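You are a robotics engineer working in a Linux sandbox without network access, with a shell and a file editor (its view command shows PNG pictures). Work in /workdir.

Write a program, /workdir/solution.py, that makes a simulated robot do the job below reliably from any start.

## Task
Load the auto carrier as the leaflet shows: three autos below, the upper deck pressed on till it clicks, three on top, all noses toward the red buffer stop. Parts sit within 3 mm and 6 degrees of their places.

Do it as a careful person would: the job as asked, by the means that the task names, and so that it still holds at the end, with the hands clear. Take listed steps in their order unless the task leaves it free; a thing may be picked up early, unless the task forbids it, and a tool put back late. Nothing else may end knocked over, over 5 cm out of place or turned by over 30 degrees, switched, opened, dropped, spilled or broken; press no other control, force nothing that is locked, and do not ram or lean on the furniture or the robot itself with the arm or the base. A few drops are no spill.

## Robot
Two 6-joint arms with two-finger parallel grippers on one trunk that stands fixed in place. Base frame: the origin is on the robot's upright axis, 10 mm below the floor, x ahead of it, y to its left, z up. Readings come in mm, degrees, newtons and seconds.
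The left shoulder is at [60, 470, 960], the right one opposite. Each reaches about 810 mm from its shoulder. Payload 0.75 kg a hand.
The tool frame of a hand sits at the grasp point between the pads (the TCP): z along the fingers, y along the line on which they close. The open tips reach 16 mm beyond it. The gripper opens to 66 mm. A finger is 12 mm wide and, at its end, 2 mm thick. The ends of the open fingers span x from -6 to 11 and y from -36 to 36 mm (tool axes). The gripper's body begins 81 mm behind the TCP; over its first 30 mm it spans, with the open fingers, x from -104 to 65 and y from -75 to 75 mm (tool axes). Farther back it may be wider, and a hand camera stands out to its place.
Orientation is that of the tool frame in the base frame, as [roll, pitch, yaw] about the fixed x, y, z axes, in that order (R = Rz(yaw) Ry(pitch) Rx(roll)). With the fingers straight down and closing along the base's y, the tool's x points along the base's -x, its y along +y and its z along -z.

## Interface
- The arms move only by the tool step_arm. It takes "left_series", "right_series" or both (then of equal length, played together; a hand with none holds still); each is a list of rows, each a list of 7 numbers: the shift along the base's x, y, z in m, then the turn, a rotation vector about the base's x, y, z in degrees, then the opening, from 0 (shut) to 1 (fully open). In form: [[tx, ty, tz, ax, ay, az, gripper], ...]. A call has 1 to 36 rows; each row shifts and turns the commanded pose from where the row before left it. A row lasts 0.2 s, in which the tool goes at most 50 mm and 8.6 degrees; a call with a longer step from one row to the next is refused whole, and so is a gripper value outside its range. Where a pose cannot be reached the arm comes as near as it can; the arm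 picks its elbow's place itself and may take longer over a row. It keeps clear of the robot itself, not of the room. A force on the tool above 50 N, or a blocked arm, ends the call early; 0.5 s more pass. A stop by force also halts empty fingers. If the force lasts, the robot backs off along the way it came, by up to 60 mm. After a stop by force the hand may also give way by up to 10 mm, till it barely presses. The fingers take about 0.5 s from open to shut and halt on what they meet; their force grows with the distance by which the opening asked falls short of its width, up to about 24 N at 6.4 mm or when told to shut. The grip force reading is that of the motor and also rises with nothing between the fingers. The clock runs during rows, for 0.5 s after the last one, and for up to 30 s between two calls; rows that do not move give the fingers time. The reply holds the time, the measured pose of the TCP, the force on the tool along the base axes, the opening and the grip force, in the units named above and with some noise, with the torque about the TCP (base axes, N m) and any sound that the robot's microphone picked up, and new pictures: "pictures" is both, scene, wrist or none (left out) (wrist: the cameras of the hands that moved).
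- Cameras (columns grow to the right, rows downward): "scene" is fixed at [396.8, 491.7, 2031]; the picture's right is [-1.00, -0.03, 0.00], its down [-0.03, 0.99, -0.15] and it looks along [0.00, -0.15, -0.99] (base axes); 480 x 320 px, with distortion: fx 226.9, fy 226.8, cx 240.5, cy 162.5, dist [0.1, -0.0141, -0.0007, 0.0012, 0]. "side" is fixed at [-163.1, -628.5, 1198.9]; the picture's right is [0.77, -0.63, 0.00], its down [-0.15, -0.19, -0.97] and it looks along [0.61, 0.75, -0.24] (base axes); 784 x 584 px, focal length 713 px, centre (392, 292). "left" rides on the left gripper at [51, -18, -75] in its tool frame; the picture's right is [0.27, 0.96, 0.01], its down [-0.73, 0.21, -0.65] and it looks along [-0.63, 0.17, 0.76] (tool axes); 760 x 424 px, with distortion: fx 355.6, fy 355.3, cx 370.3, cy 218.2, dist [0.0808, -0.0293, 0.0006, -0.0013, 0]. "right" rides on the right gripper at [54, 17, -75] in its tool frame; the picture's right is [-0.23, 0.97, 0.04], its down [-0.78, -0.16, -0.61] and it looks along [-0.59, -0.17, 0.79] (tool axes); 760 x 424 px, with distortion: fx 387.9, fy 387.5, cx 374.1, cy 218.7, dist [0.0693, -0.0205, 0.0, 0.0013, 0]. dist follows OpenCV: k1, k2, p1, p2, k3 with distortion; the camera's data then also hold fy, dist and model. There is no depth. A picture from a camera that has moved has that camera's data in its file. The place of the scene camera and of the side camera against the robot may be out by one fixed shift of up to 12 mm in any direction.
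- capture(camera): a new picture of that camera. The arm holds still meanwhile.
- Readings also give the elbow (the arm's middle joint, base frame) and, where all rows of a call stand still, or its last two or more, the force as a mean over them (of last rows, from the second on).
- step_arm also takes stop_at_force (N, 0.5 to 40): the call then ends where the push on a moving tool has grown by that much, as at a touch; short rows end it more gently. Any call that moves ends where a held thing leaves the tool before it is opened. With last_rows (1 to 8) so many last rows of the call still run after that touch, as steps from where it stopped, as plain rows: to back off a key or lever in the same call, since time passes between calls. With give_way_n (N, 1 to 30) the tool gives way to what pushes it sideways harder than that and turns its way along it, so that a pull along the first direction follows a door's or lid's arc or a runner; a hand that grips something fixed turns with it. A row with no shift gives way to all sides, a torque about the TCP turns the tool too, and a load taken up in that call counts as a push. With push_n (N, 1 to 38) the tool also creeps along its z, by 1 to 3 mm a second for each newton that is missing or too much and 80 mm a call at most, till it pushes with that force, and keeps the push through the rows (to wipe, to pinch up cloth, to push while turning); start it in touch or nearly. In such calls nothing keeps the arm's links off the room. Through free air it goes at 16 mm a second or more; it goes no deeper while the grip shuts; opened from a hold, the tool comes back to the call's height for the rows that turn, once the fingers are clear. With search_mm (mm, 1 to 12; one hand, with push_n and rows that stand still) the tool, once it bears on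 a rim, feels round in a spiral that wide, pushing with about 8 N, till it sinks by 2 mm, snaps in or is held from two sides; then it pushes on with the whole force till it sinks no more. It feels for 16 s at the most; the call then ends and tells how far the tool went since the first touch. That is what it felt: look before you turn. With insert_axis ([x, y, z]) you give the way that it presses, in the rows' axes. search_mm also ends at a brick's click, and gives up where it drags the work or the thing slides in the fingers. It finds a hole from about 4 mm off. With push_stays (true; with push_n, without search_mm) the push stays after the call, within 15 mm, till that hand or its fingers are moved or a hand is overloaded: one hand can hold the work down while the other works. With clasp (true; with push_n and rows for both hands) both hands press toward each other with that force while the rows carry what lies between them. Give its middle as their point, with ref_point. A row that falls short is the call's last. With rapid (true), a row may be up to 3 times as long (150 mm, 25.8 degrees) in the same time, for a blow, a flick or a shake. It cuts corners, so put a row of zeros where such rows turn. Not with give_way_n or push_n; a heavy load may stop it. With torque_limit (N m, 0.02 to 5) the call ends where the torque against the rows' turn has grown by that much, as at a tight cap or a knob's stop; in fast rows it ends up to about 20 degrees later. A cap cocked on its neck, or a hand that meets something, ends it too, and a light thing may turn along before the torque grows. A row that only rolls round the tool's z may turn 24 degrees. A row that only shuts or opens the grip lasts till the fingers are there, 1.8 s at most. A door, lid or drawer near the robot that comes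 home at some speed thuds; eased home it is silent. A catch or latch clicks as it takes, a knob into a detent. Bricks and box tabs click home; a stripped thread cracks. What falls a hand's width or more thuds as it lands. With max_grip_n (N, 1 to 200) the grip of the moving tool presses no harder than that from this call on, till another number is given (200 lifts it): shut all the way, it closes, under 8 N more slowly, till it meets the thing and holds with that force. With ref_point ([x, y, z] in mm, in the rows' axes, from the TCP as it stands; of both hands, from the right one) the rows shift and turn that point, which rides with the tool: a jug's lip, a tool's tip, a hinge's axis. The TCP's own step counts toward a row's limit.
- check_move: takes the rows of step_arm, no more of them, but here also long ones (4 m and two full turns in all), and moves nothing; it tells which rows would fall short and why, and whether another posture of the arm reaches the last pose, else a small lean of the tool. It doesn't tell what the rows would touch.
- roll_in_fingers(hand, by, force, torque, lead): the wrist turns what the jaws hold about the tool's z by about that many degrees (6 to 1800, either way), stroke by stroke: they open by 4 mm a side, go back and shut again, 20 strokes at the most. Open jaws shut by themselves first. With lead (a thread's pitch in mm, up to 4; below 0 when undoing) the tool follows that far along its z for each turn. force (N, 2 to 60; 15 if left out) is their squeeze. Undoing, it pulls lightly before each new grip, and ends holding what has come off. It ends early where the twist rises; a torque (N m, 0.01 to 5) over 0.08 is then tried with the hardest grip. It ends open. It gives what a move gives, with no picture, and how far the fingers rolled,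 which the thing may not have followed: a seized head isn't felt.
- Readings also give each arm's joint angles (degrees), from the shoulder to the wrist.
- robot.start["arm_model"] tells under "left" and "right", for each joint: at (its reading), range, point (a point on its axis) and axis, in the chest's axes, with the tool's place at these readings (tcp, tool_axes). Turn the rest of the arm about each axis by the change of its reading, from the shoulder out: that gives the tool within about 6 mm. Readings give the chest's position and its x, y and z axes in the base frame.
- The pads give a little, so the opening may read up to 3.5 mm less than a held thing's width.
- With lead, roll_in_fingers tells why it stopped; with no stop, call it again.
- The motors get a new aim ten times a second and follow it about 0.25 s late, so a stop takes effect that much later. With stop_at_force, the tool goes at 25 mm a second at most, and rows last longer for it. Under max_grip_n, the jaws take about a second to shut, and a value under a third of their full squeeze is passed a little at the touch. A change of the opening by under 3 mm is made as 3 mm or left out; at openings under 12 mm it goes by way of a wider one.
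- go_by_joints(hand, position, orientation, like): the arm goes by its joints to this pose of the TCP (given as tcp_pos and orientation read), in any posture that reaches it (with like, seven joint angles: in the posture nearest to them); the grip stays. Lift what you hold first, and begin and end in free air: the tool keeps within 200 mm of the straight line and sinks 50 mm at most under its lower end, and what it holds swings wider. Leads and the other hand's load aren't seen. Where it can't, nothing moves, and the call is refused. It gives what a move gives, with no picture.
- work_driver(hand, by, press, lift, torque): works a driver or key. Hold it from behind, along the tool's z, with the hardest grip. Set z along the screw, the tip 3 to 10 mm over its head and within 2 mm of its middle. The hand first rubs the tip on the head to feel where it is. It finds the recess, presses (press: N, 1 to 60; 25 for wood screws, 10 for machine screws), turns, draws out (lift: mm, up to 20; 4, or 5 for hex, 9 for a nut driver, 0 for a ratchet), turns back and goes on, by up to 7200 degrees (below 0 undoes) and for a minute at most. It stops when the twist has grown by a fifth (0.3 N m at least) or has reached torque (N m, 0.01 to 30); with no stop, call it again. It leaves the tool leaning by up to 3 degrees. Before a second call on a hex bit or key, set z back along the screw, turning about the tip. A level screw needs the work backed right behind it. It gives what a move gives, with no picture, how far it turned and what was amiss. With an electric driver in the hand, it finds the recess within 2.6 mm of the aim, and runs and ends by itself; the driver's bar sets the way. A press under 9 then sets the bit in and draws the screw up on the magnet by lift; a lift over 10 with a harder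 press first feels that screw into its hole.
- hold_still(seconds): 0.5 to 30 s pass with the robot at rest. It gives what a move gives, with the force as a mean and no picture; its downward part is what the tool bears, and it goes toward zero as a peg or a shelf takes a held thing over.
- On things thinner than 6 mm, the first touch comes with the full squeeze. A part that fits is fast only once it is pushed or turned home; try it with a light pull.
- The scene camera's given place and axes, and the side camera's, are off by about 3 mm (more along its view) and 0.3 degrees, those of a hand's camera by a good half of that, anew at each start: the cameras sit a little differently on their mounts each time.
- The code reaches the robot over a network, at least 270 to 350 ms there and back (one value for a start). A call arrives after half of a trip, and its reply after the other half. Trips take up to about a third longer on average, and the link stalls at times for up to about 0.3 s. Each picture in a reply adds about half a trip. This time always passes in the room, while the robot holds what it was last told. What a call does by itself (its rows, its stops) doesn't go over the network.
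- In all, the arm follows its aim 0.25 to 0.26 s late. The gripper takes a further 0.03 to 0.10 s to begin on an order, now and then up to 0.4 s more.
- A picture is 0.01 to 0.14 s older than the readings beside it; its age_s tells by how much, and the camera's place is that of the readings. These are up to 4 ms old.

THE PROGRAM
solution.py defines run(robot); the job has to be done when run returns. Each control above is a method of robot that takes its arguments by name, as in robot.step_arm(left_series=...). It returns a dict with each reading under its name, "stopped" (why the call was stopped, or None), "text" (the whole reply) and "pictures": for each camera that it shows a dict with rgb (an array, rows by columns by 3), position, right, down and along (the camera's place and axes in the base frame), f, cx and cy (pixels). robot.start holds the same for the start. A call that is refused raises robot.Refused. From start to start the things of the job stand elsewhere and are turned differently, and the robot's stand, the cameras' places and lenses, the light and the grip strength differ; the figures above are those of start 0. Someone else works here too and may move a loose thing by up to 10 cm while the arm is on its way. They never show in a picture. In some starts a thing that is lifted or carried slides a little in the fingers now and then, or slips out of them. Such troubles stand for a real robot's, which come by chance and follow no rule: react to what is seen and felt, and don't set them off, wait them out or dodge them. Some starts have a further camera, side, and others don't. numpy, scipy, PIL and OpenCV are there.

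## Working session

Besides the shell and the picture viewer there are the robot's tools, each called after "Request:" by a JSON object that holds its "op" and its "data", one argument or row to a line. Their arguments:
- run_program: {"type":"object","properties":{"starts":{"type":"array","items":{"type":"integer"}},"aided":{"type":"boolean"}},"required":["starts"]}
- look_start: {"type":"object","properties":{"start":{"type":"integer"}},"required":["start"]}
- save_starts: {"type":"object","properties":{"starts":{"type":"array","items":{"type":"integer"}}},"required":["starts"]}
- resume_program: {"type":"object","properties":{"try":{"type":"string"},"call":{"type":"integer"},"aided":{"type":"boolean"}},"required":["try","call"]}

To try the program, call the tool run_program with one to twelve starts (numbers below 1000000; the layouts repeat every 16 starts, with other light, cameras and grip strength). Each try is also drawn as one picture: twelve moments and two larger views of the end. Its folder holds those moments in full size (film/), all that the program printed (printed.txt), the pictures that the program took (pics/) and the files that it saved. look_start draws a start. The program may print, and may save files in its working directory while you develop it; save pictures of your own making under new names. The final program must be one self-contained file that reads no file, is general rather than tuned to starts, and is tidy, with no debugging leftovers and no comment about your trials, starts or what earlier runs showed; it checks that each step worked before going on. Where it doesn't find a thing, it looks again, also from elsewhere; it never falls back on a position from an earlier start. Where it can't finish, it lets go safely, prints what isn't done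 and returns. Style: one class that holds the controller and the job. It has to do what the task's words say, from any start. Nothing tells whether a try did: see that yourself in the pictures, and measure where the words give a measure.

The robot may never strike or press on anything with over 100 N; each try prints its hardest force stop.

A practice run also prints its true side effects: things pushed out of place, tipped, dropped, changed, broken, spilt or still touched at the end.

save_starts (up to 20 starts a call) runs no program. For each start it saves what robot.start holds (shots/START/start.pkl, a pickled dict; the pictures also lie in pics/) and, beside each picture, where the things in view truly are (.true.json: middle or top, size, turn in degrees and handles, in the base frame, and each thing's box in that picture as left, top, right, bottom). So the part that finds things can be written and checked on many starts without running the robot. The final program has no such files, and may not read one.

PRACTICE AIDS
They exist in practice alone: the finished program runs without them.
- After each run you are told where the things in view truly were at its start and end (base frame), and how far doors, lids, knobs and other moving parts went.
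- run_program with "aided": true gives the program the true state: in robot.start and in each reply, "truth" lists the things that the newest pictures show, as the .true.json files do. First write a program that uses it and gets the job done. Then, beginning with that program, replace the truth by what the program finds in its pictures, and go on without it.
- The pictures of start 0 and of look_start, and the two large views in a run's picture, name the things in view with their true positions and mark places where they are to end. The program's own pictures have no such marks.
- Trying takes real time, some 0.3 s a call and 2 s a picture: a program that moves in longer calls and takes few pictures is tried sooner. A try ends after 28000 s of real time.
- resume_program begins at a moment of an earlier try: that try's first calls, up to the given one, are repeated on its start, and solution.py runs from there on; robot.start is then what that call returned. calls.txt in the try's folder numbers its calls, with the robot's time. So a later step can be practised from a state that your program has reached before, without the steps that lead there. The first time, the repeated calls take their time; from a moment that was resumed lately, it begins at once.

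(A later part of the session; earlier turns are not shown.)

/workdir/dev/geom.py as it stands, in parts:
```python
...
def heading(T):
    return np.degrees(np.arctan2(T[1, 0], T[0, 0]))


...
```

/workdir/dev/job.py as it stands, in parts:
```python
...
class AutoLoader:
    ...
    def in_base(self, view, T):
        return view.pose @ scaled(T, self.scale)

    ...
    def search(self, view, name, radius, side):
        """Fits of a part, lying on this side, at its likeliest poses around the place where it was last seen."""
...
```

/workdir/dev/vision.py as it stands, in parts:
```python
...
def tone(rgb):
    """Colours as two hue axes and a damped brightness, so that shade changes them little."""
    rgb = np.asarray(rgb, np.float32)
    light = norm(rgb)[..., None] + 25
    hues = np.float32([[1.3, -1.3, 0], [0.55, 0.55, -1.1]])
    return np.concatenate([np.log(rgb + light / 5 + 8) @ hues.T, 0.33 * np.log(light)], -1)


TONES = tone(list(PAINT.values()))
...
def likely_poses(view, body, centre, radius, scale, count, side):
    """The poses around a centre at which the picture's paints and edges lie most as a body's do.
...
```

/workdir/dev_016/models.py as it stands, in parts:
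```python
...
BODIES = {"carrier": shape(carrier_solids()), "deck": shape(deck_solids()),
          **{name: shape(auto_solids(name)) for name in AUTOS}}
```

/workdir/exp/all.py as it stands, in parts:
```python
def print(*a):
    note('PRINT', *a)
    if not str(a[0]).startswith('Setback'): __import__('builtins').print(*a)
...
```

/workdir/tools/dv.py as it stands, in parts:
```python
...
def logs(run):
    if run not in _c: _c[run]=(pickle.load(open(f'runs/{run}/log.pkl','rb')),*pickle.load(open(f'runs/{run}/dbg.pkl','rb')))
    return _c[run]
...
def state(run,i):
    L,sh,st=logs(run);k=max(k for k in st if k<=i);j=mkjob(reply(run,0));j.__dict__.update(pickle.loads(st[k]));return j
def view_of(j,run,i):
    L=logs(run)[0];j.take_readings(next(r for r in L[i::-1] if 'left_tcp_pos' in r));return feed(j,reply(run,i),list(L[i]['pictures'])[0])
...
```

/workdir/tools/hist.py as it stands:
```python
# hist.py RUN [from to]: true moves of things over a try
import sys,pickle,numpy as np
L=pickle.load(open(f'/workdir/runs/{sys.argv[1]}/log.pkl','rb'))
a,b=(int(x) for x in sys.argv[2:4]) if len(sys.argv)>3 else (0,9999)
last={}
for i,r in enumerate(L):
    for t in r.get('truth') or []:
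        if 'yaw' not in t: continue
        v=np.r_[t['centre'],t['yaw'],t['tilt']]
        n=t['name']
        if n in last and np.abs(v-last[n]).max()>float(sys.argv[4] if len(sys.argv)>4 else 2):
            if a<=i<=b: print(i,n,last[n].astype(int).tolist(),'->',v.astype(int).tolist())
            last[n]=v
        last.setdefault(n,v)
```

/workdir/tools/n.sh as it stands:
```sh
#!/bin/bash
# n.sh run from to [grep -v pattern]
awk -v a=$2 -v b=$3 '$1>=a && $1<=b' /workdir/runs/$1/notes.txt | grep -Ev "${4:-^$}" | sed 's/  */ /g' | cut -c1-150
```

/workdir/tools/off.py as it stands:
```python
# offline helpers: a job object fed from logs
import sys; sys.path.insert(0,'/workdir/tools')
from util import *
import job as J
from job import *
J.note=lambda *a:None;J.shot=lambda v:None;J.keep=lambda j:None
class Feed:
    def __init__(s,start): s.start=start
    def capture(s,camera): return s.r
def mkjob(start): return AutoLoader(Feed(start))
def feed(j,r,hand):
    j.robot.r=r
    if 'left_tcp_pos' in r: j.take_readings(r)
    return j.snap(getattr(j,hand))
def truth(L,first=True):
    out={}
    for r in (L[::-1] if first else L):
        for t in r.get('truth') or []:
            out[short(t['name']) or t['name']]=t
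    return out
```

View /workdir/view/a.png

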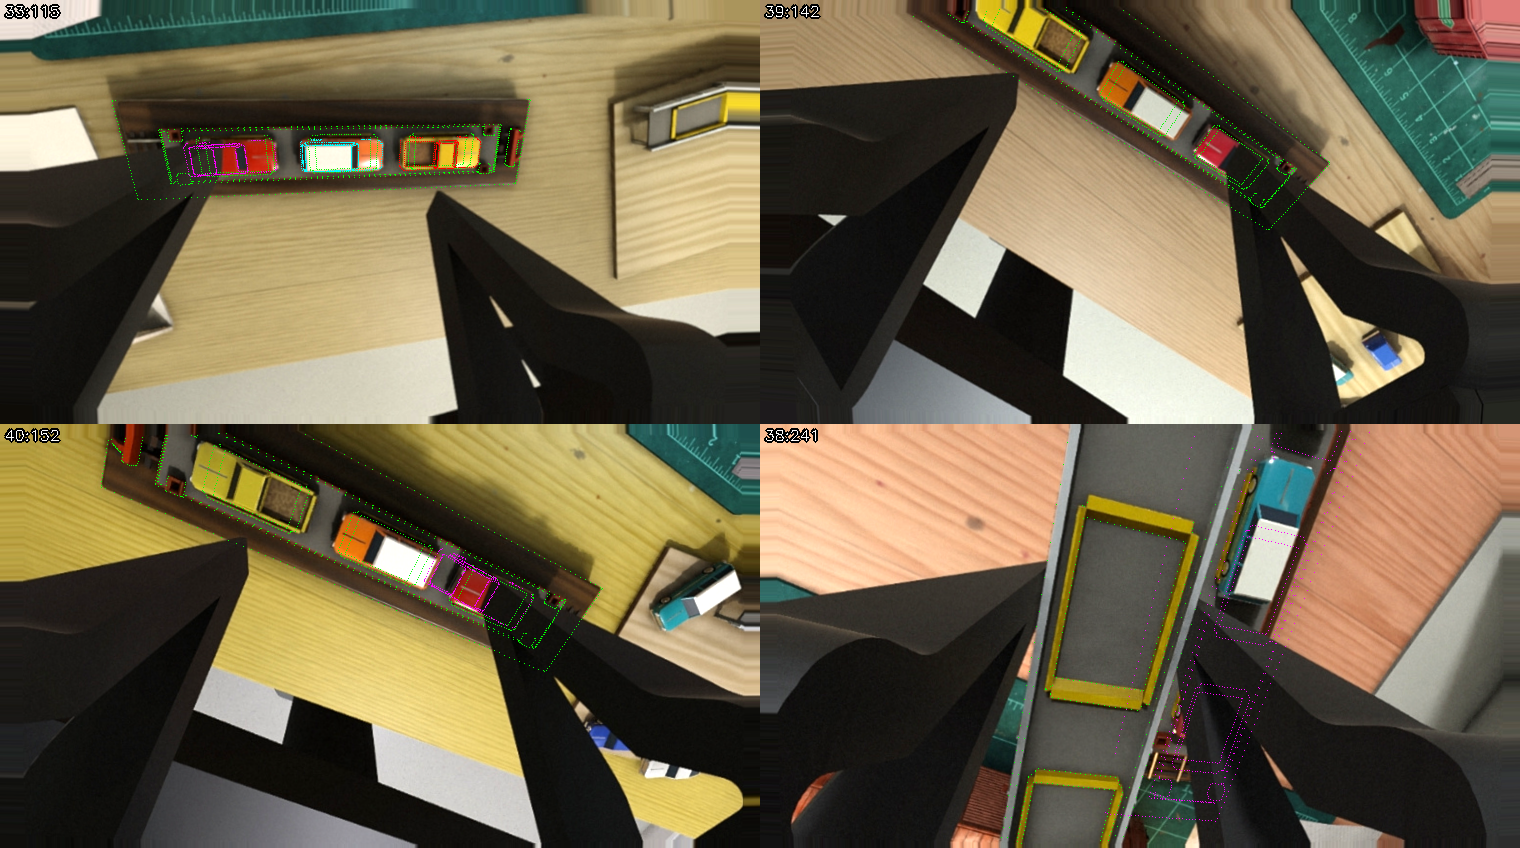

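```bash
cd /workdir; export OMP_NUM_THREADS=1 OPENBLAS_NUM_THREADS=1; tools/n.sh 017_start38 150 254 'drive|PRINT' | cut -c1-110 | tail -48;  tools/n.sh 017_start38 380 400 'PRINT|see' | cut -c1-110 | tail -5; python3 tools/hist.py 017_start38 150 400 1.5 | tail -4
```

```text
189 see red 2 0.66 0.64 274 [ 0.76 0.38 0.42 0.24 -3.32 0.18] 
189 see carrier 1 0.43 0.59 192 [-0.75 0.31 1.48 -0.6 1.34 -0.45] 
189 seated? red [-0.45 0.38 1.57 -0.12 3.22 0.73]
189 seated? red [-0.45 0.38 1.57 -0.12 3.22 0.73]
189 seated? teal [ 0.15 1.3 -2.39 -1.03 1.04 0.17]
189 seated? teal [ 0.15 1.3 -2.39 -1.03 1.04 0.17]
191 see carrier 17 0.46 0.66 186 [-1.84 0.48 3.26 -0.88 0.25 0.01] 
191 see red 10 0.63 0.62 261 [-0.08 -1.57 -3.45 -2.89 -1.21 -0.41] 
191 see teal 2 0.77 0.70 391 [-0.18 -0.96 -2.08 -3.25 -1.39 0.45] 
191 see yellow 16 0.64 0.48 183 [ 1.05 -0.24 -0.28 0.28 -4.07 0.86] 
191 seated? red [-0.7 0.84 0.91 0.53 2.61 0.53]
191 seated? red [-0.7 0.84 0.91 0.53 2.61 0.53]
191 seated? teal [ 0.02 0.62 -3.01 -0.18 0.44 0.15]
191 seated? teal [ 0.02 0.62 -3.01 -0.18 0.44 0.15]
191 seated? yellow [-0.49 1. -0.22 -0.14 0.26 0.04]
191 seated? yellow [-0.49 1. -0.22 -0.14 0.26 0.04]
191 pick right deck 5.91 side 0 roll (8, 0) [70. 1.11 10.43] lean -19.80 45
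194 see deck 3 0.82 0.71 376 [ 0.78 0.42 -0.63 0.22 0.44 0.01] 
196 see deck 3 0.81 0.70 407 [-0.07 0.21 -0.57 0.01 0.59 -0.07] 
199 gripped 31.90 32.20 [71.1 1.16 10.13]
201 hold 1 0.82 0.61 379 [ 0.23 -0.26 0.22 0.04 0.24 0.11]
202 pick left deck 1.56 side 0 roll (0, 0) [-18. 0. 10.37] lean 25.00 45
204 see deck 3 0.85 0.72 447 [-1.01 -0.01 -0.42 -0.3 2.17 0.05] 
206 see deck 3 0.79 0.55 347 [-0.68 0.29 0.03 0.36 1.96 -0.06] 
209 gripped 31.70 32.23 [-18.81 0.01 9.5 ]
215 hold 1 0.79 0.81 256 [ 0.26 -0.99 -0.08 -1.99 -0.31 -0.1 ]
215 see carrier 1 0.70 0.68 136 [ 1.33 -1.11 0.23 -0.71 -0.95 0.4 ] 
221 hold 1 0.80 0.76 259 [-0.01 0.29 -0.23 0.73 -0.02 -0.01]
221 miss [ 0.62 -0.37 4.37 0.62 0.33 3.91]
222 miss [ 0.6 -1.62 0.68 0.6 -0.92 0.04]
224 hold 1 0.80 0.77 257 [-0.03 0.11 -0.06 0.28 0.05 -0. ]
224 miss [-0.79 0.48 4.31 -0.79 0.48 4.31]
225 miss [-1.02 0.88 -0.24 -1.02 0.04 0.76]
230 see deck 3 0.87 0.82 485 [-0.45 0.04 -3.58 -1.14 -0.85 -0.19] 
230 see carrier 1 0.52 0.69 106 [ 2.65 3.34 8.41 0.88 -0.53 0.38] 
230 seated? deck [ 3. 1.49 -3.5 2.28 0.74 -0.22]
232 see carrier 30 0.76 0.75 83 [15.02 6.61 8.85 4.54 1.18 -0.15] 
232 see deck 3 0.75 0.79 265 [ 0.15 -0.07 0.13 -0.16 -0.1 0.01] 
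232 seated? deck [20.82 1.27 -9.45 2.5 0.57 0.14]
232 seated? deck [20.82 1.27 -9.45 2.5 0.57 0.14]
232 pick left deck 0.18 side 0 roll (-2, 0) [ 0. -0.28 10.37] lean 9.99 45
234 see deck 3 0.78 0.81 311 [-1.2 0.9 0.81 2.2 2.23 0.09] 
236 see deck 3 0.84 0.79 285 [-0.75 1.19 0.21 3.4 1.45 0.02] 
239 gripped 31.70 32.24 [ 0.12 -0.28 10.22]
241 hold 1 0.74 0.81 233 [-0.4 -0.27 -0.43 -0.68 -0.45 -0.02]
241 see carrier 1 0.12 0.16 24 [-0.47 -0.34 -0.57 -0.13 0.24 1.18] 
241 SETBACK the carrier is not where it was
254 SETBACK the carrier is not to be seen
386 drive left 1 [418.81 370.07 863.93] err [ 0.74 -0.16 1.11 0.07 -0.23 0.07]
386 miss [-0.69 0.64 0.17 -0.69 0.4 1. ]
389 drive left 4 [419.24 371.07 896.76] err [-0.84 -0.01 0.73 -0.07 -0.19 0.04]
390 drive left 11 [405.88 359.6 983.51] err [ 1.27 0.36 -2.21 0.01 0.02 0.4 ]
392 drive left 8 [ 292.82 298.97 1116.1 ] err [ 1.52 1.24 -2.67 0.34 0.35 -0.15]
382 upper deck [415, 370, 854, 28, 2] -> [417, 370, 855, 28, 2]
384 upper deck [417, 370, 855, 28, 2] -> [416, 370, 853, 28, 2]
386 upper deck [416, 370, 853, 28, 2] -> [417, 370, 851, 28, 2]
388 upper deck [417, 370, 851, 28, 2] -> [416, 370, 847, 28, 1]
```

```bash
cd /workdir; export OMP_NUM_THREADS=1 OPENBLAS_NUM_THREADS=1; for a in "32 222" "32 226" "32 279" "35 182" "42 76" "42 123"; do set -- $a; tools/n.sh 017_start$1 $2 $2 'drive|PRINT|relay|pick'; done; tools/n.sh 017_start35 184 198 'PRINT' | cut -c1-110; python3 tools/hist.py 017_start35 184 198 1.5;  python3 tools/dv.py 32:222,279 42:76,123
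```

```text
222 see blue 7 0.35 0.62 73 [ -9.56 15.42 3.73 -16.93 16.6 -107.74] 
222 SETBACK the blue van is not where it was
226 see deck 3 0.69 0.75 330 [ 0.55 -1.07 -0.26 -1.31 -1.68 0.14] 
226 see blue 8 0.32 0.28 70 [-38.82 -17.35 30.79 9.05 -3.54 -3.1 ] 
226 SETBACK the blue van is not where it was put
279 see orange 8 0.15 0.29 71 [ -36.4 -15.52 2.27 6.89 -7.84 -122.28] 
279 SETBACK the orange wagon is not where it was
182 see carrier 18 0.54 0.77 232 [ 0.3 0.11 -0.23 0.22 0.27 -0.05] 
182 see red 10 0.26 0.44 110 [ -10.8 -40.8 38.58 -1.43 19.82 -175.84] 
182 SETBACK the red coupe is not where it was put
76 see orange 24 0.76 0.75 196 [ 41.15 -100.95 -22.66 19.58 0.76 -14.46] 
76 SETBACK the orange wagon is not where it was
123 see yellow 15 0.49 0.27 88 [-53.77 56.76 -3.78 6.72 -20.82 176.64] 
184 see red 32 0.77 0.70 260 [495. 360. 825.] 
184 seated? red [-0.31 0.58 -1.29 2.96 2.83 0.78]
184 seated? red [-0.31 0.58 -1.29 2.96 2.83 0.78]
185 drive left 4 [491.64 266.08 966.41] err [-2.12 -0.23 4.18 -0.22 -0.18 0. ]
186 see carrier 3 0.55 0.76 261 [ 0.36 -0.56 -0.15 0.99 -0.32 0.16] 
186 see red 2 0.75 0.66 225 [-0.36 -0.51 0.78 -1.75 1.03 -0.33] 
186 see teal 2 0.84 0.76 397 [ 0.71 0.43 -2.19 1.29 0.26 1.1 ] 
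186 see yellow 20 0.66 0.58 191 [ 0.29 0.54 -0.8 0.03 -0.65 -0.06] 
186 seated? red [-0.11 0.39 -0.6 1.89 1.67 0.53]
186 seated? red [-0.11 0.39 -0.6 1.89 1.67 0.53]
186 seated? teal [ 0.32 0.28 -0.5 0.04 -0.09 0.73]
186 seated? teal [ 0.32 0.28 -0.5 0.04 -0.09 0.73]
186 seated? yellow [ 0.81 0.18 -0.37 -0.42 0.68 0.33]
186 seated? yellow [ 0.81 0.18 -0.37 -0.42 0.68 0.33]
186 pick right deck 18.40 side 0 roll (20, 0) [70. 2.74 12.03] lean 18.75 47
187 drive left 10 [ 292.82 298.97 1116.1 ] err [ 1.65 -0.1 -0.98 -0.26 -0.05 0.3 ]
188 drive right 15 [ 635.04 -132.35 868.02] err [-0.08 -0.28 -0.36 -0.14 0.03 -0.16]
189 see deck 3 0.82 0.71 237 [1.06 0.18 1. 0.32 0.24 0.1 ] 
190 drive right 2 [ 636.08 -132.23 845.28] err [-0.09 0.97 0.41 0.15 -0.16 -0.01]
191 see deck 3 0.73 0.67 195 [ 0.3 -0.2 0.64 0.59 -0.16 0.04] 
192 drive right 2 [ 636.2 -132.44 829.21] err [-0.06 1.54 1.27 0.07 -0.04 -0.09]
193 drive right 1 [ 636.2 -132.44 823.21] err [ 0.87 -0.79 -1.07 -0.02 0.23 0.01]
194 gripped 4.40 34.10 [70.92 3.16 10.85]
195 SETBACK the fingers missed the deck
195 pick right deck 18.45 side 0 roll (20, 0) [70. 2.74 12.03] lean 18.75 47
196 drive right 1 [ 638.33 -133.98 851.17] err [ 0.77 -0.05 0.04 -0.11 0.16 -0.23]
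197 drive right 3 [ 636.2 -132.44 868.21] err [ 0.16 -3.18 -1.6 0.04 0.15 -0.23]
198 Traceback (most recent call last):
194 upper deck [625, -61, 812, 99, 0] -> [614, -66, 818, 100, 73]
195 upper deck [614, -66, 818, 100, 73] -> [653, -60, 810, 94, 167]
```

```bash
cd /workdir; export OMP_NUM_THREADS=1 OPENBLAS_NUM_THREADS=1; for r in runs/01[1-7]_*; do grep -E "pick (right|left) deck|gripped|hold" $r/notes.txt | awk -v r=${r#runs/} '/pick/{p=$0;n=2;next} n==2&&/gripped/{g=$3" "$4" "$5" "$6" "$7" "$8;n=1;next} n==1&&/hold/{print r,p,"|",g,"|",$0;n=0}' | sed 's/  */ /g; s/pick //; s/deck //' | grep right | cut -c1-190; done; python3 tools/dv.py 35:191,198
```

```text
011_start0 26 right 4.69 [8 0] [70. 0. 13.75] 160.00 50 | 36.70 36.59 [69.85 0. 14.89] | 35 hold 1 0.76 0.61 204 [-1.18 -1.38 1.97 -6.93 1.45 -0.82]
012_start0 26 right 4.95 roll -7.97 0 [70. 1.15 14.62] lean -19.80 50 | 36.20 36.59 [70.91 1.03 15.45] | 35 hold 1 0.77 0.68 337 [ 1.2 1.04 0.11 1.69 -0.93 -0.33]
012_start3 27 right 18.51 roll 19.60 0 [70. 2.66 15.45] lean 18.75 47 | 34.10 34.20 [69.86 2.85 14.93] | 42 hold 1 0.79 0.71 183 [ 0.05 0.61 -0.5 -1.43 -0.2 0.17]
016_start34 180 right 5.12 roll -7.97 0 [70. 1.11 14.16] lean -19.80 48 | 34.80 35.23 [70.99 1.14 13.99] | 190 hold 1 0.77 0.68 309 [-0.61 0.15 0.57 -0.87 -0.06 0. ]
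016_start35 221 right 18.85 roll 19.60 0 [70. 2.78 16.01] lean 23.40 47 | 34.00 34.20 [69.87 2.57 16.58] | 232 hold 1 0.65 0.69 159 [-0.81 0.25 -0.21 -1.05 0.18 0.84]
016_start36 108 right 4.43 roll 7.97 0 [-70. -1.02 13.1 ] lean 19.80 45 | 31.50 31.81 [-70.88 -1.05 12.86] | 118 hold 1 0.72 0.64 173 [-0.62 -0.17 1.38 1.7 -1.12 -0.34]
016_start39 210 right 4.81 roll -7.97 0 [70. 1.09 13.96] lean -19.80 48 | 34.30 34.54 [70.45 1.23 12.93] | 220 hold 1 0.81 0.61 345 [ 0.03 -1.09 0.51 -0.35 0.11 0.48]
016_start42 161 right 5.05 roll 7.97 0 [-70. -1.08 13.85] lean 19.80 47 | 33.90 34.20 [-69.92 -1.26 12.6 ] | 171 hold 1 0.78 0.63 171 [ 0.55 -0.87 0.49 -2.21 0.02 0.14]
017_start32 133 right 4.92 side 0 roll (8, 0) [70. 1.11 11.87] lean -19.80 50 | 36.30 36.67 [70.02 1.25 10.85] | 143 hold 19 0.32 0.53 131 [ 0.48 3.03 -0.04 5.73 -1.07 -0.78]
017_start37 118 right 8.77 side 0 roll (-8, 0) [-70. -1.11 10.96] lean -19.80 41 | 31.60 33.83 [-70.89 -1.3 9.71] | 129 hold 19 0.76 0.62 340 [ 1.2 -0.1 5.69 0.65 -0.28 -0.91]
017_start38 191 right 5.91 side 0 roll (8, 0) [70. 1.11 10.43] lean -19.80 45 | 31.90 32.20 [71.1 1.16 10.13] | 201 hold 1 0.82 0.61 379 [ 0.23 -0.26 0.22 0.04 0.24 0.11]
017_start42 166 right 3.34 side 0 roll (-4, 0) [-70. -0.56 10.96] lean -19.95 47 | 33.40 34.03 [-70.14 -0.63 10.04] | 176 hold 1 0.76 0.62 377 [-0.34 0.34 -0.01 0.17 0.44 0.19]
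```

View /workdir/view/a.png

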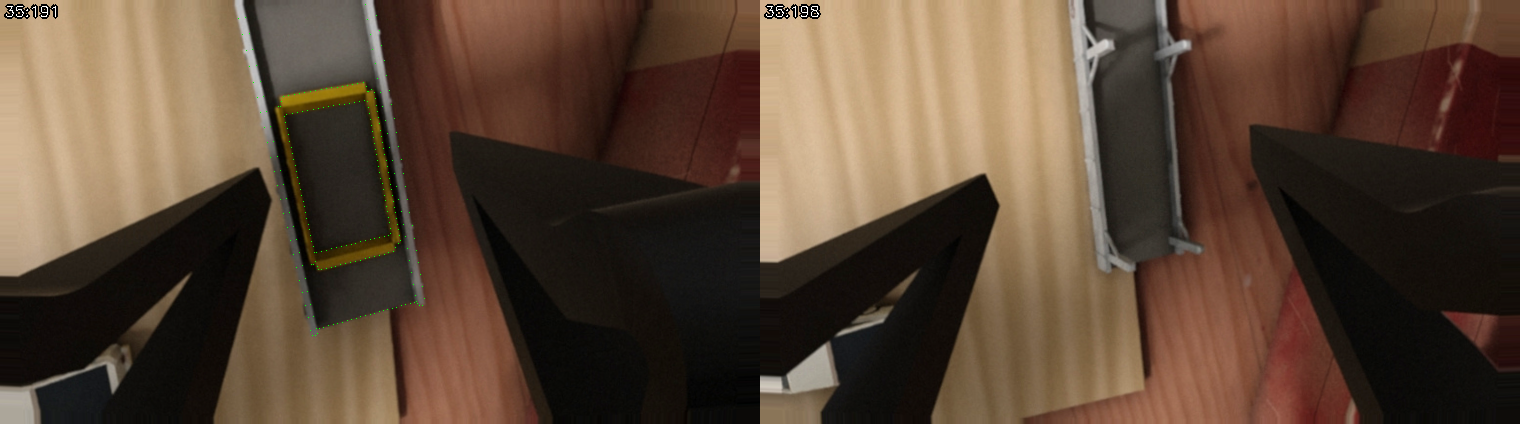

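```bash
cd /workdir; grep -n "^TIP" dev_016/arms.py; grep -n "height, pitch" dev_016/job.py; cat > tools/gr.py <<'EOF'
import sys,re,glob,numpy as np
np.set_printoptions(suppress=True,precision=1,linewidth=200)
R=[]
for r in sys.argv[1:]:
    cur=None
    for l in open(r+'/notes.txt'):
        w=l.split();f=[float(v) for v in re.findall(r'-?\d+\.\d*',l)]
        if len(w)<2: continue
        if w[1]=='pick': name=w[3];hand=w[2];roll=re.search(r'roll \(?(-?\d+)',l).group(1);cur=None
        if w[1]=='gripped': cur=dict(run=r[5:],call=w[0],hand=hand,name=name,roll=int(roll),dw=f[0]-f[1],z=f[4],holds=[],slip=0);R.append(cur)
        if w[1]=='hold' and cur: cur['holds'].append(f[2:])
        if 'SETBACK' in l and 'slipped' in l and cur: cur['slip']=1
for deck in (0,1):
    X=[c for c in R if (c['name']=='deck')==deck];print('deck' if deck else 'autos',len(X))
    for c in sorted(X,key=lambda c:c['z']):
        h=np.array(c['holds']).reshape(-1,6)
        if deck and c['hand']=='left' or c['slip'] or len(h) and (np.abs(h)/(2.5,1.5,2.5,6,6,4)).max()>1 or abs(c['dw'])>2: print(c['run'],c['call'],c['hand'],c['name'],'roll',c['roll'],'z %.1f dw %.1f'%(c['z'],c['dw']),'SLIP'*c['slip'],len(h) and (np.abs(h)/(2.5,1.5,2.5,6,6,4)).max(1).argmax(),len(h) and h[(np.abs(h)/(2.5,1.5,2.5,6,6,4)).max(1).argmax()])
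    print(np.percentile([c['z'] for c in X],(0,10,50,90,100)),np.percentile([c['dw'] for c in X],(0,10,50,90,100)),np.mean([c['holds'][0] for c in X if c['holds']],0),np.std([c['holds'][0] for c in X if c['holds']],0))
EOF
python3 tools/gr.py runs/017_*
```

```text
7:TIP = 16.0
473:        height, pitch = (5, 8) if name in AUTOS else (11, 18)
autos 53
017_start32 37 left red roll 0 z 3.5 dw -1.5  0 [ 0.1  0.1 -3.1  0.4 -1.4  0.1]
017_start42 222 left blue roll 0 z 3.5 dw -1.4  0 [ 1.7  0.1 -2.3  0.2 -6.3 -0.1]
017_start39 50 left red roll 0 z 3.8 dw -1.4  0 [-0.1  0.1 -3.2  0.6 -1.4  0.5]
017_start39 68 left orange roll 0 z 4.0 dw -1.4 SLIP 0 0
017_start32 293 left orange roll 0 z 4.3 dw -1.2  0 [-0.3 -1.7  0.6 -3.2 -0.2 -0.6]
017_start42 57 left red roll 0 z 4.4 dw -1.4  0 [-0.9  0.4 -2.7  2.2  0.7  0.2]
017_start35 101 left teal roll 2 z 4.4 dw -1.4  1 [ 0.3 -0.3 -6.7  3.3 -4.8 -0.8]
017_start32 78 left teal roll 2 z 5.2 dw -1.6  1 [ 0.5  0.1 -3.6  0.6 -2.4 -0. ]
017_start37 61 left red roll 4 z 5.6 dw -1.4  0 [ 2.8  0.4 -0.8 -0.6 -1.3  1.1]
[2.3 3.  4.3 5.9 8.1] [-1.6 -1.5 -1.3 -0.9 -0.7] [ 0.2 -0.1 -0.  -0.1 -0.1  0.2] [0.9 0.4 1.3 1.6 1.4 0.7]
deck 9
017_start38 209 left deck roll 0 z 9.5 dw -0.5  0 [ 0.3 -1.  -0.1 -2.  -0.3 -0.1]
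017_start37 127 right deck roll -8 z 9.7 dw -2.2  0 [ 1.2 -0.1  5.7  0.7 -0.3 -0.9]
017_start42 184 left deck roll 0 z 9.8 dw -0.7  0 [-0.7 -0.8  1.  -2.9  0.   0.5]
017_start38 239 left deck roll -2 z 10.2 dw -0.5  1 [-1.1 -0.3 -0.1 -1.1  0.4  0.3]
017_start32 141 right deck roll 8 z 10.8 dw -0.4  0 [ 0.5  3.  -0.   5.7 -1.1 -0.8]
017_start35 194 right deck roll 20 z 10.8 dw -29.7  0 0
017_start32 151 left deck roll 0 z 11.6 dw -0.4  0 [0.9 1.9 0.7 5.9 0.2 0. ]
[ 9.5  9.7 10.1 11.  11.6] [-29.7  -7.7  -0.5  -0.4  -0.3] [ 0.2  0.3  0.9  0.9 -0.1 -0.1] [0.6 1.3 1.9 3.1 0.5 0.4]
```

```bash
cd /workdir; export OMP_NUM_THREADS=1 OPENBLAS_NUM_THREADS=1; tools/n.sh 017_start32 222 222 'drive|PRINT|relay' ; python3 tools/hist.py 017_start32 200 282 8 | grep -E "^2(0|1|2|7)"| tail -22;  python3 tools/hist.py 017_start42 70 77 8; python3 tools/hist.py 017_start42 115 124 8; python3 tools/dv.py 32:222,226,279 35:182 38:230,232
```

```text
222 see blue 7 0.35 0.62 73 [ -9.56 15.42 3.73 -16.93 16.6 -107.74] 
222 SETBACK the blue van is not where it was
204 blue model van [415, -54, 832, -30, 4] -> [381, -29, 887, -153, 10]
205 blue model van [381, -29, 887, -153, 10] -> [509, 279, 917, -134, 1]
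207 blue model van [509, 279, 917, -134, 1] -> [511, 276, 898, -135, 0]
213 blue model van [511, 276, 898, -135, 0] -> [508, 277, 888, -134, 3]
272 white model coupe [457, 221, 897, -134, 0] -> [454, 221, 885, -135, 1]
122 yellow model pickup [534, -268, 815, -89, 0] -> [483, -213, 815, -89, 0]
```

View /workdir/view/a.png

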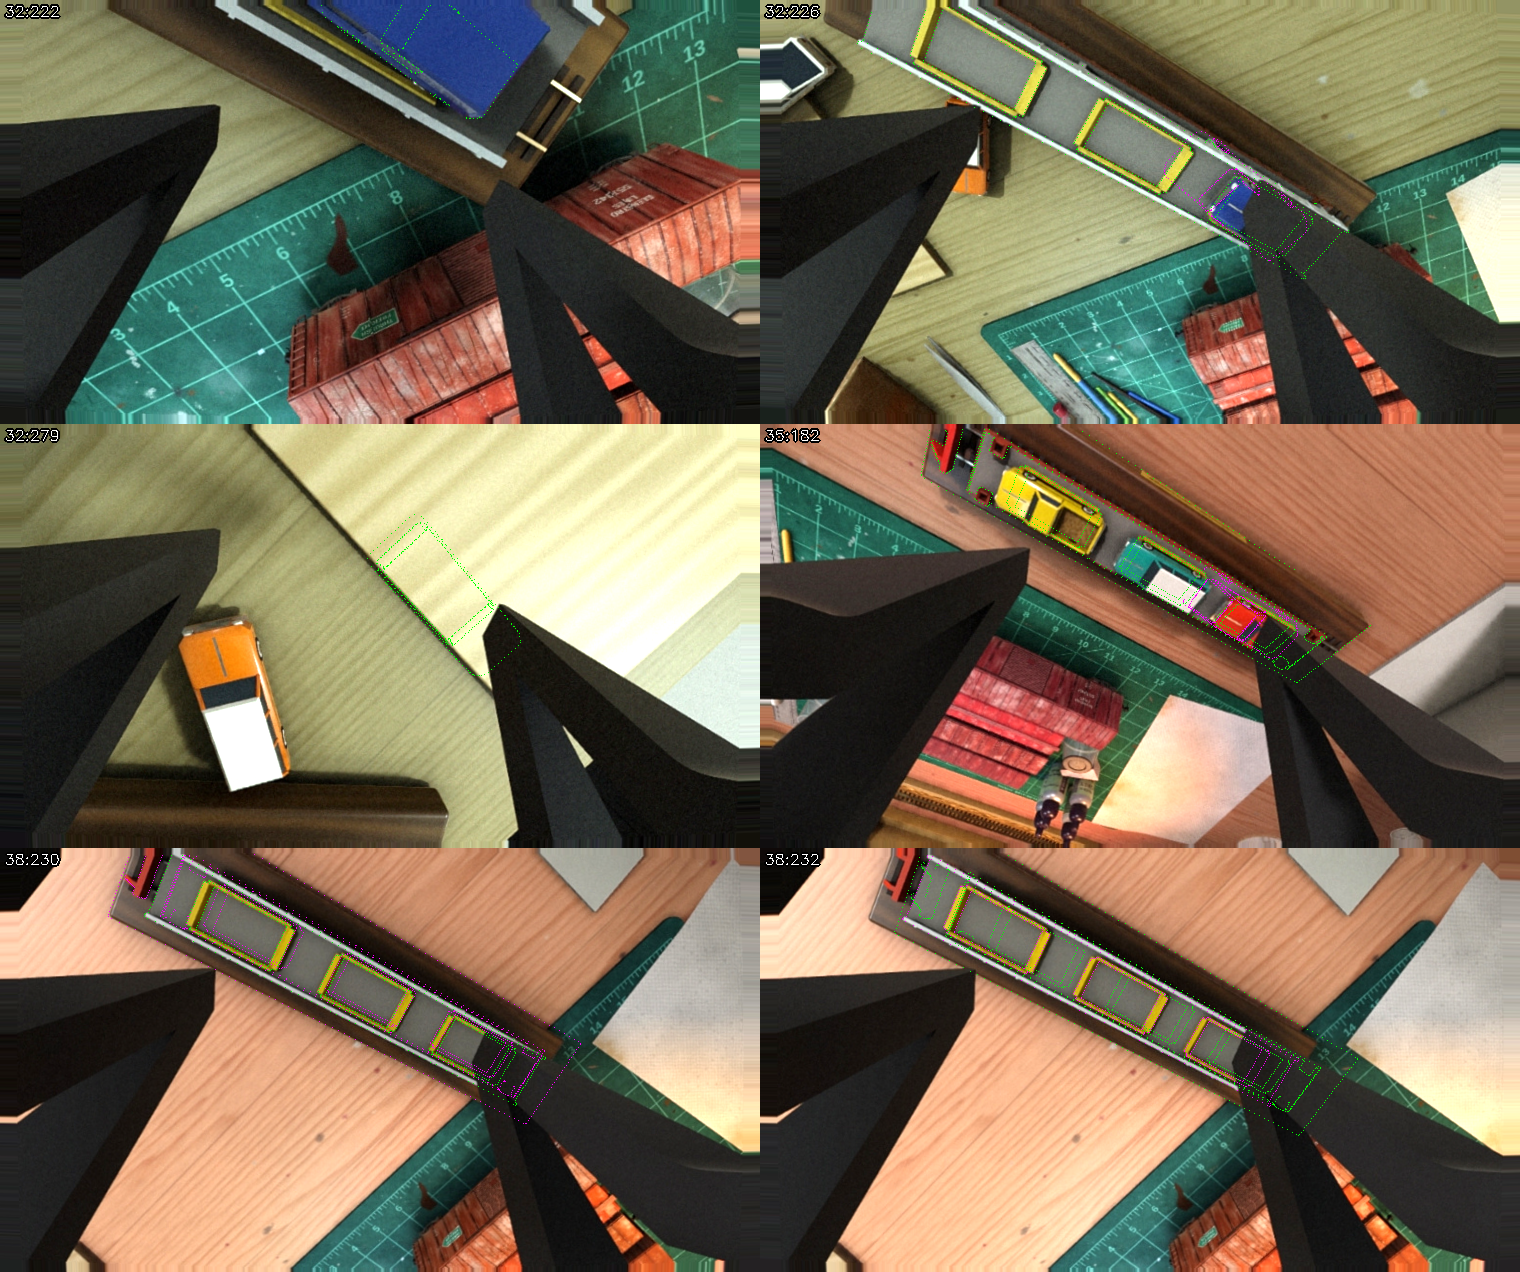

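```bash
cd /workdir; export OMP_NUM_THREADS=1 OPENBLAS_NUM_THREADS=1; tools/n.sh 017_start32 213 221 'PRINT|relay' | cut -c1-110; tools/n.sh 017_start42 70 80 'PRINT|relay|drive' | cut -c1-110; cat > /tmp/d1.py <<'EOF'
import sys; sys.path.insert(0,'/workdir/tools')
from dv import *
run='017_start32';j=state(run,279);v=view_of(j,run,279)
print(j.upset,v.smooth[240,220],v.smooth[320,240],v.smooth[150,500],tone(v.smooth[[240,320,150],[220,240,500]]),TONES[[1,5]])
last=j.last_seen['orange'];print(last[:3,3],[t['centre'] for t in logs(run)[0][279]['truth'] if 'orange' in t['name']])
print([(T[:3,3].round(),round(heading(T))) for T in likely_poses(v,BODIES['orange'],last[:3,3],150,j.scale,8,0)])
for f in j.search(v,'orange',150,0): print(j.in_base(v,f.pose)[:3,3],'%.2f %.2f %d %.2f'%(f.share,f.paint,f.count,f.shown))
EOF
python3 /tmp/d1.py; python3 tools/dv.py 32:218 42:76
```

```text
213 drive left 1 [514.06 281.62 902.15] err [-1.09 1.16 0.04 0.02 -0.12 -0.07]
213 miss [-0.1 -1.59 -0.56 -0.1 -1.54 -0.49]
216 drive left 4 [513.01 282.25 934.48] err [ 0.65 0.41 0.32 0.12 -0.25 -0.02]
217 drive left 1 [513.66 282.67 955.8 ] err [ 0. -0.78 -0.43 -0.21 0.08 -0.02]
218 see blue 2 0.73 0.73 191 [-0.21 -1.42 -2.19 -7.84 7.14 -4.31] 
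218 see deck 1 0.70 0.67 127 [-0.89 0.42 0.6 1.21 1.48 0.17] 
218 seated? blue [ 0.08 -1.12 1.11 -1.55 -10.65 -4.68]
219 drive left 10 [397.08 232.4 989.03] err [ 0.08 -0.61 -1.54 0.06 0.22 0.23]
220 see deck 3 0.64 0.71 340 [-0.12 0.26 -0.96 0.01 0.16 0.02] 
220 see blue 13 0.57 0.48 57 [ 28.88 0.66 -56.37 20.8 -23.42 107.31] 
220 pick left blue 39.84 side 0 roll (-16, 0) [16. -1.1 11.18] lean 4.81 36
221 drive left 10 [550.79 258.99 892.95] err [-1.84 0.75 -1.17 -0.16 0.38 -0.06]
71 see red 32 0.61 0.54 268 [-0.02 -0.37 0.19 -1.03 1.9 -0.19] 
71 see carrier 1 0.58 0.66 242 [-0.18 -0.16 0.84 0.52 -0.3 0.03] 
71 seated? red [-0.44 0.45 1.1 0.97 2.04 -0.55]
71 seated? red [-0.44 0.45 1.1 0.97 2.04 -0.55]
74 see orange 8 0.63 0.42 190 [-44.33 100.78 18.37 -6.64 10.37 9.19] 
74 see teal 1 0.00 0.00 0 [ 0. -0. 0. 0. 0. 0.] 
74 see white 1 0.68 0.71 114 [-1.79 0.8 0.46 1.95 -0.32 -1.14] 
74 see blue 1 0.78 0.71 162 [-0. -0.57 0.28 -0.39 -1.05 -0.5 ] 
74 pick right orange 1.77 side 0 roll (-4, 0) [ 0. -0.28 5.73] lean 24.93 35
76 see orange 24 0.76 0.75 196 [ 41.15 -100.95 -22.66 19.58 0.76 -14.46] 
76 SETBACK the orange wagon is not where it was
78 see orange 2 0.70 0.72 178 [-0.73 0.67 -0.45 -0.28 -1.58 0.43] 
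78 see teal 1 0.73 0.64 290 [-0.63 -1.5 -1.14 0.49 -3.53 -0.26] 
78 see white 1 0.75 0.83 125 [-0.68 1.1 1.37 -0.45 0.61 -0.16] 
78 see yellow 1 0.73 0.53 89 [-0.24 0.04 -0.01 0.7 -0.08 0.99] 
78 see blue 1 0.75 0.75 102 [-0.18 -0.11 -0.2 1.75 -2.85 0.62] 
78 pick right orange 0.47 side 0 roll (0, 0) [0. 0. 4.05] lean 20.00 35
80 see orange 2 0.73 0.66 355 [ 1.83 -0.38 5.29 -15.05 -8.03 4.08] 
True [138.74  91.49  40.33] [192.88 204.63 192.98] [191.11 192.63 155.26] [[ 0.38  0.67  1.74]
 [-0.05  0.02  1.95]
 [-0.01  0.16  1.92]] [[0.63 0.97 1.79]
 [0.04 0.09 1.9 ]]
[446.32 -70.97 818.24] [[453.0, 118.0, 819.0]]
[(array([372., -20., 818.]), 108), (array([376., -47., 818.]), -84), (array([440.,  34., 818.]), -168), (array([390., -10., 818.]), 108), (array([399., -54., 818.]), -84), (array([409.,  -0., 818.]), 108), (array([428.,   9., 818.]), 108)]
[372.77 -21.   818.7 ] 0.04 0.17 12 0.70
[372.   -19.52 818.3 ] 0.02 0.08 4 0.52
[375.67 -45.76 817.13] 0.02 0.11 11 0.94
[375.15 -45.35 816.68] 0.01 0.08 5 0.76
[441.83  35.33 817.73] 0.15 0.29 71 0.86
[440.25  35.09 817.26] 0.19 0.14 70 0.72
[389.2  -10.2  820.23] 0.00 0.22 1 0.67
[389.11 -10.09 820.15] 0.00 0.09 0 0.52
```

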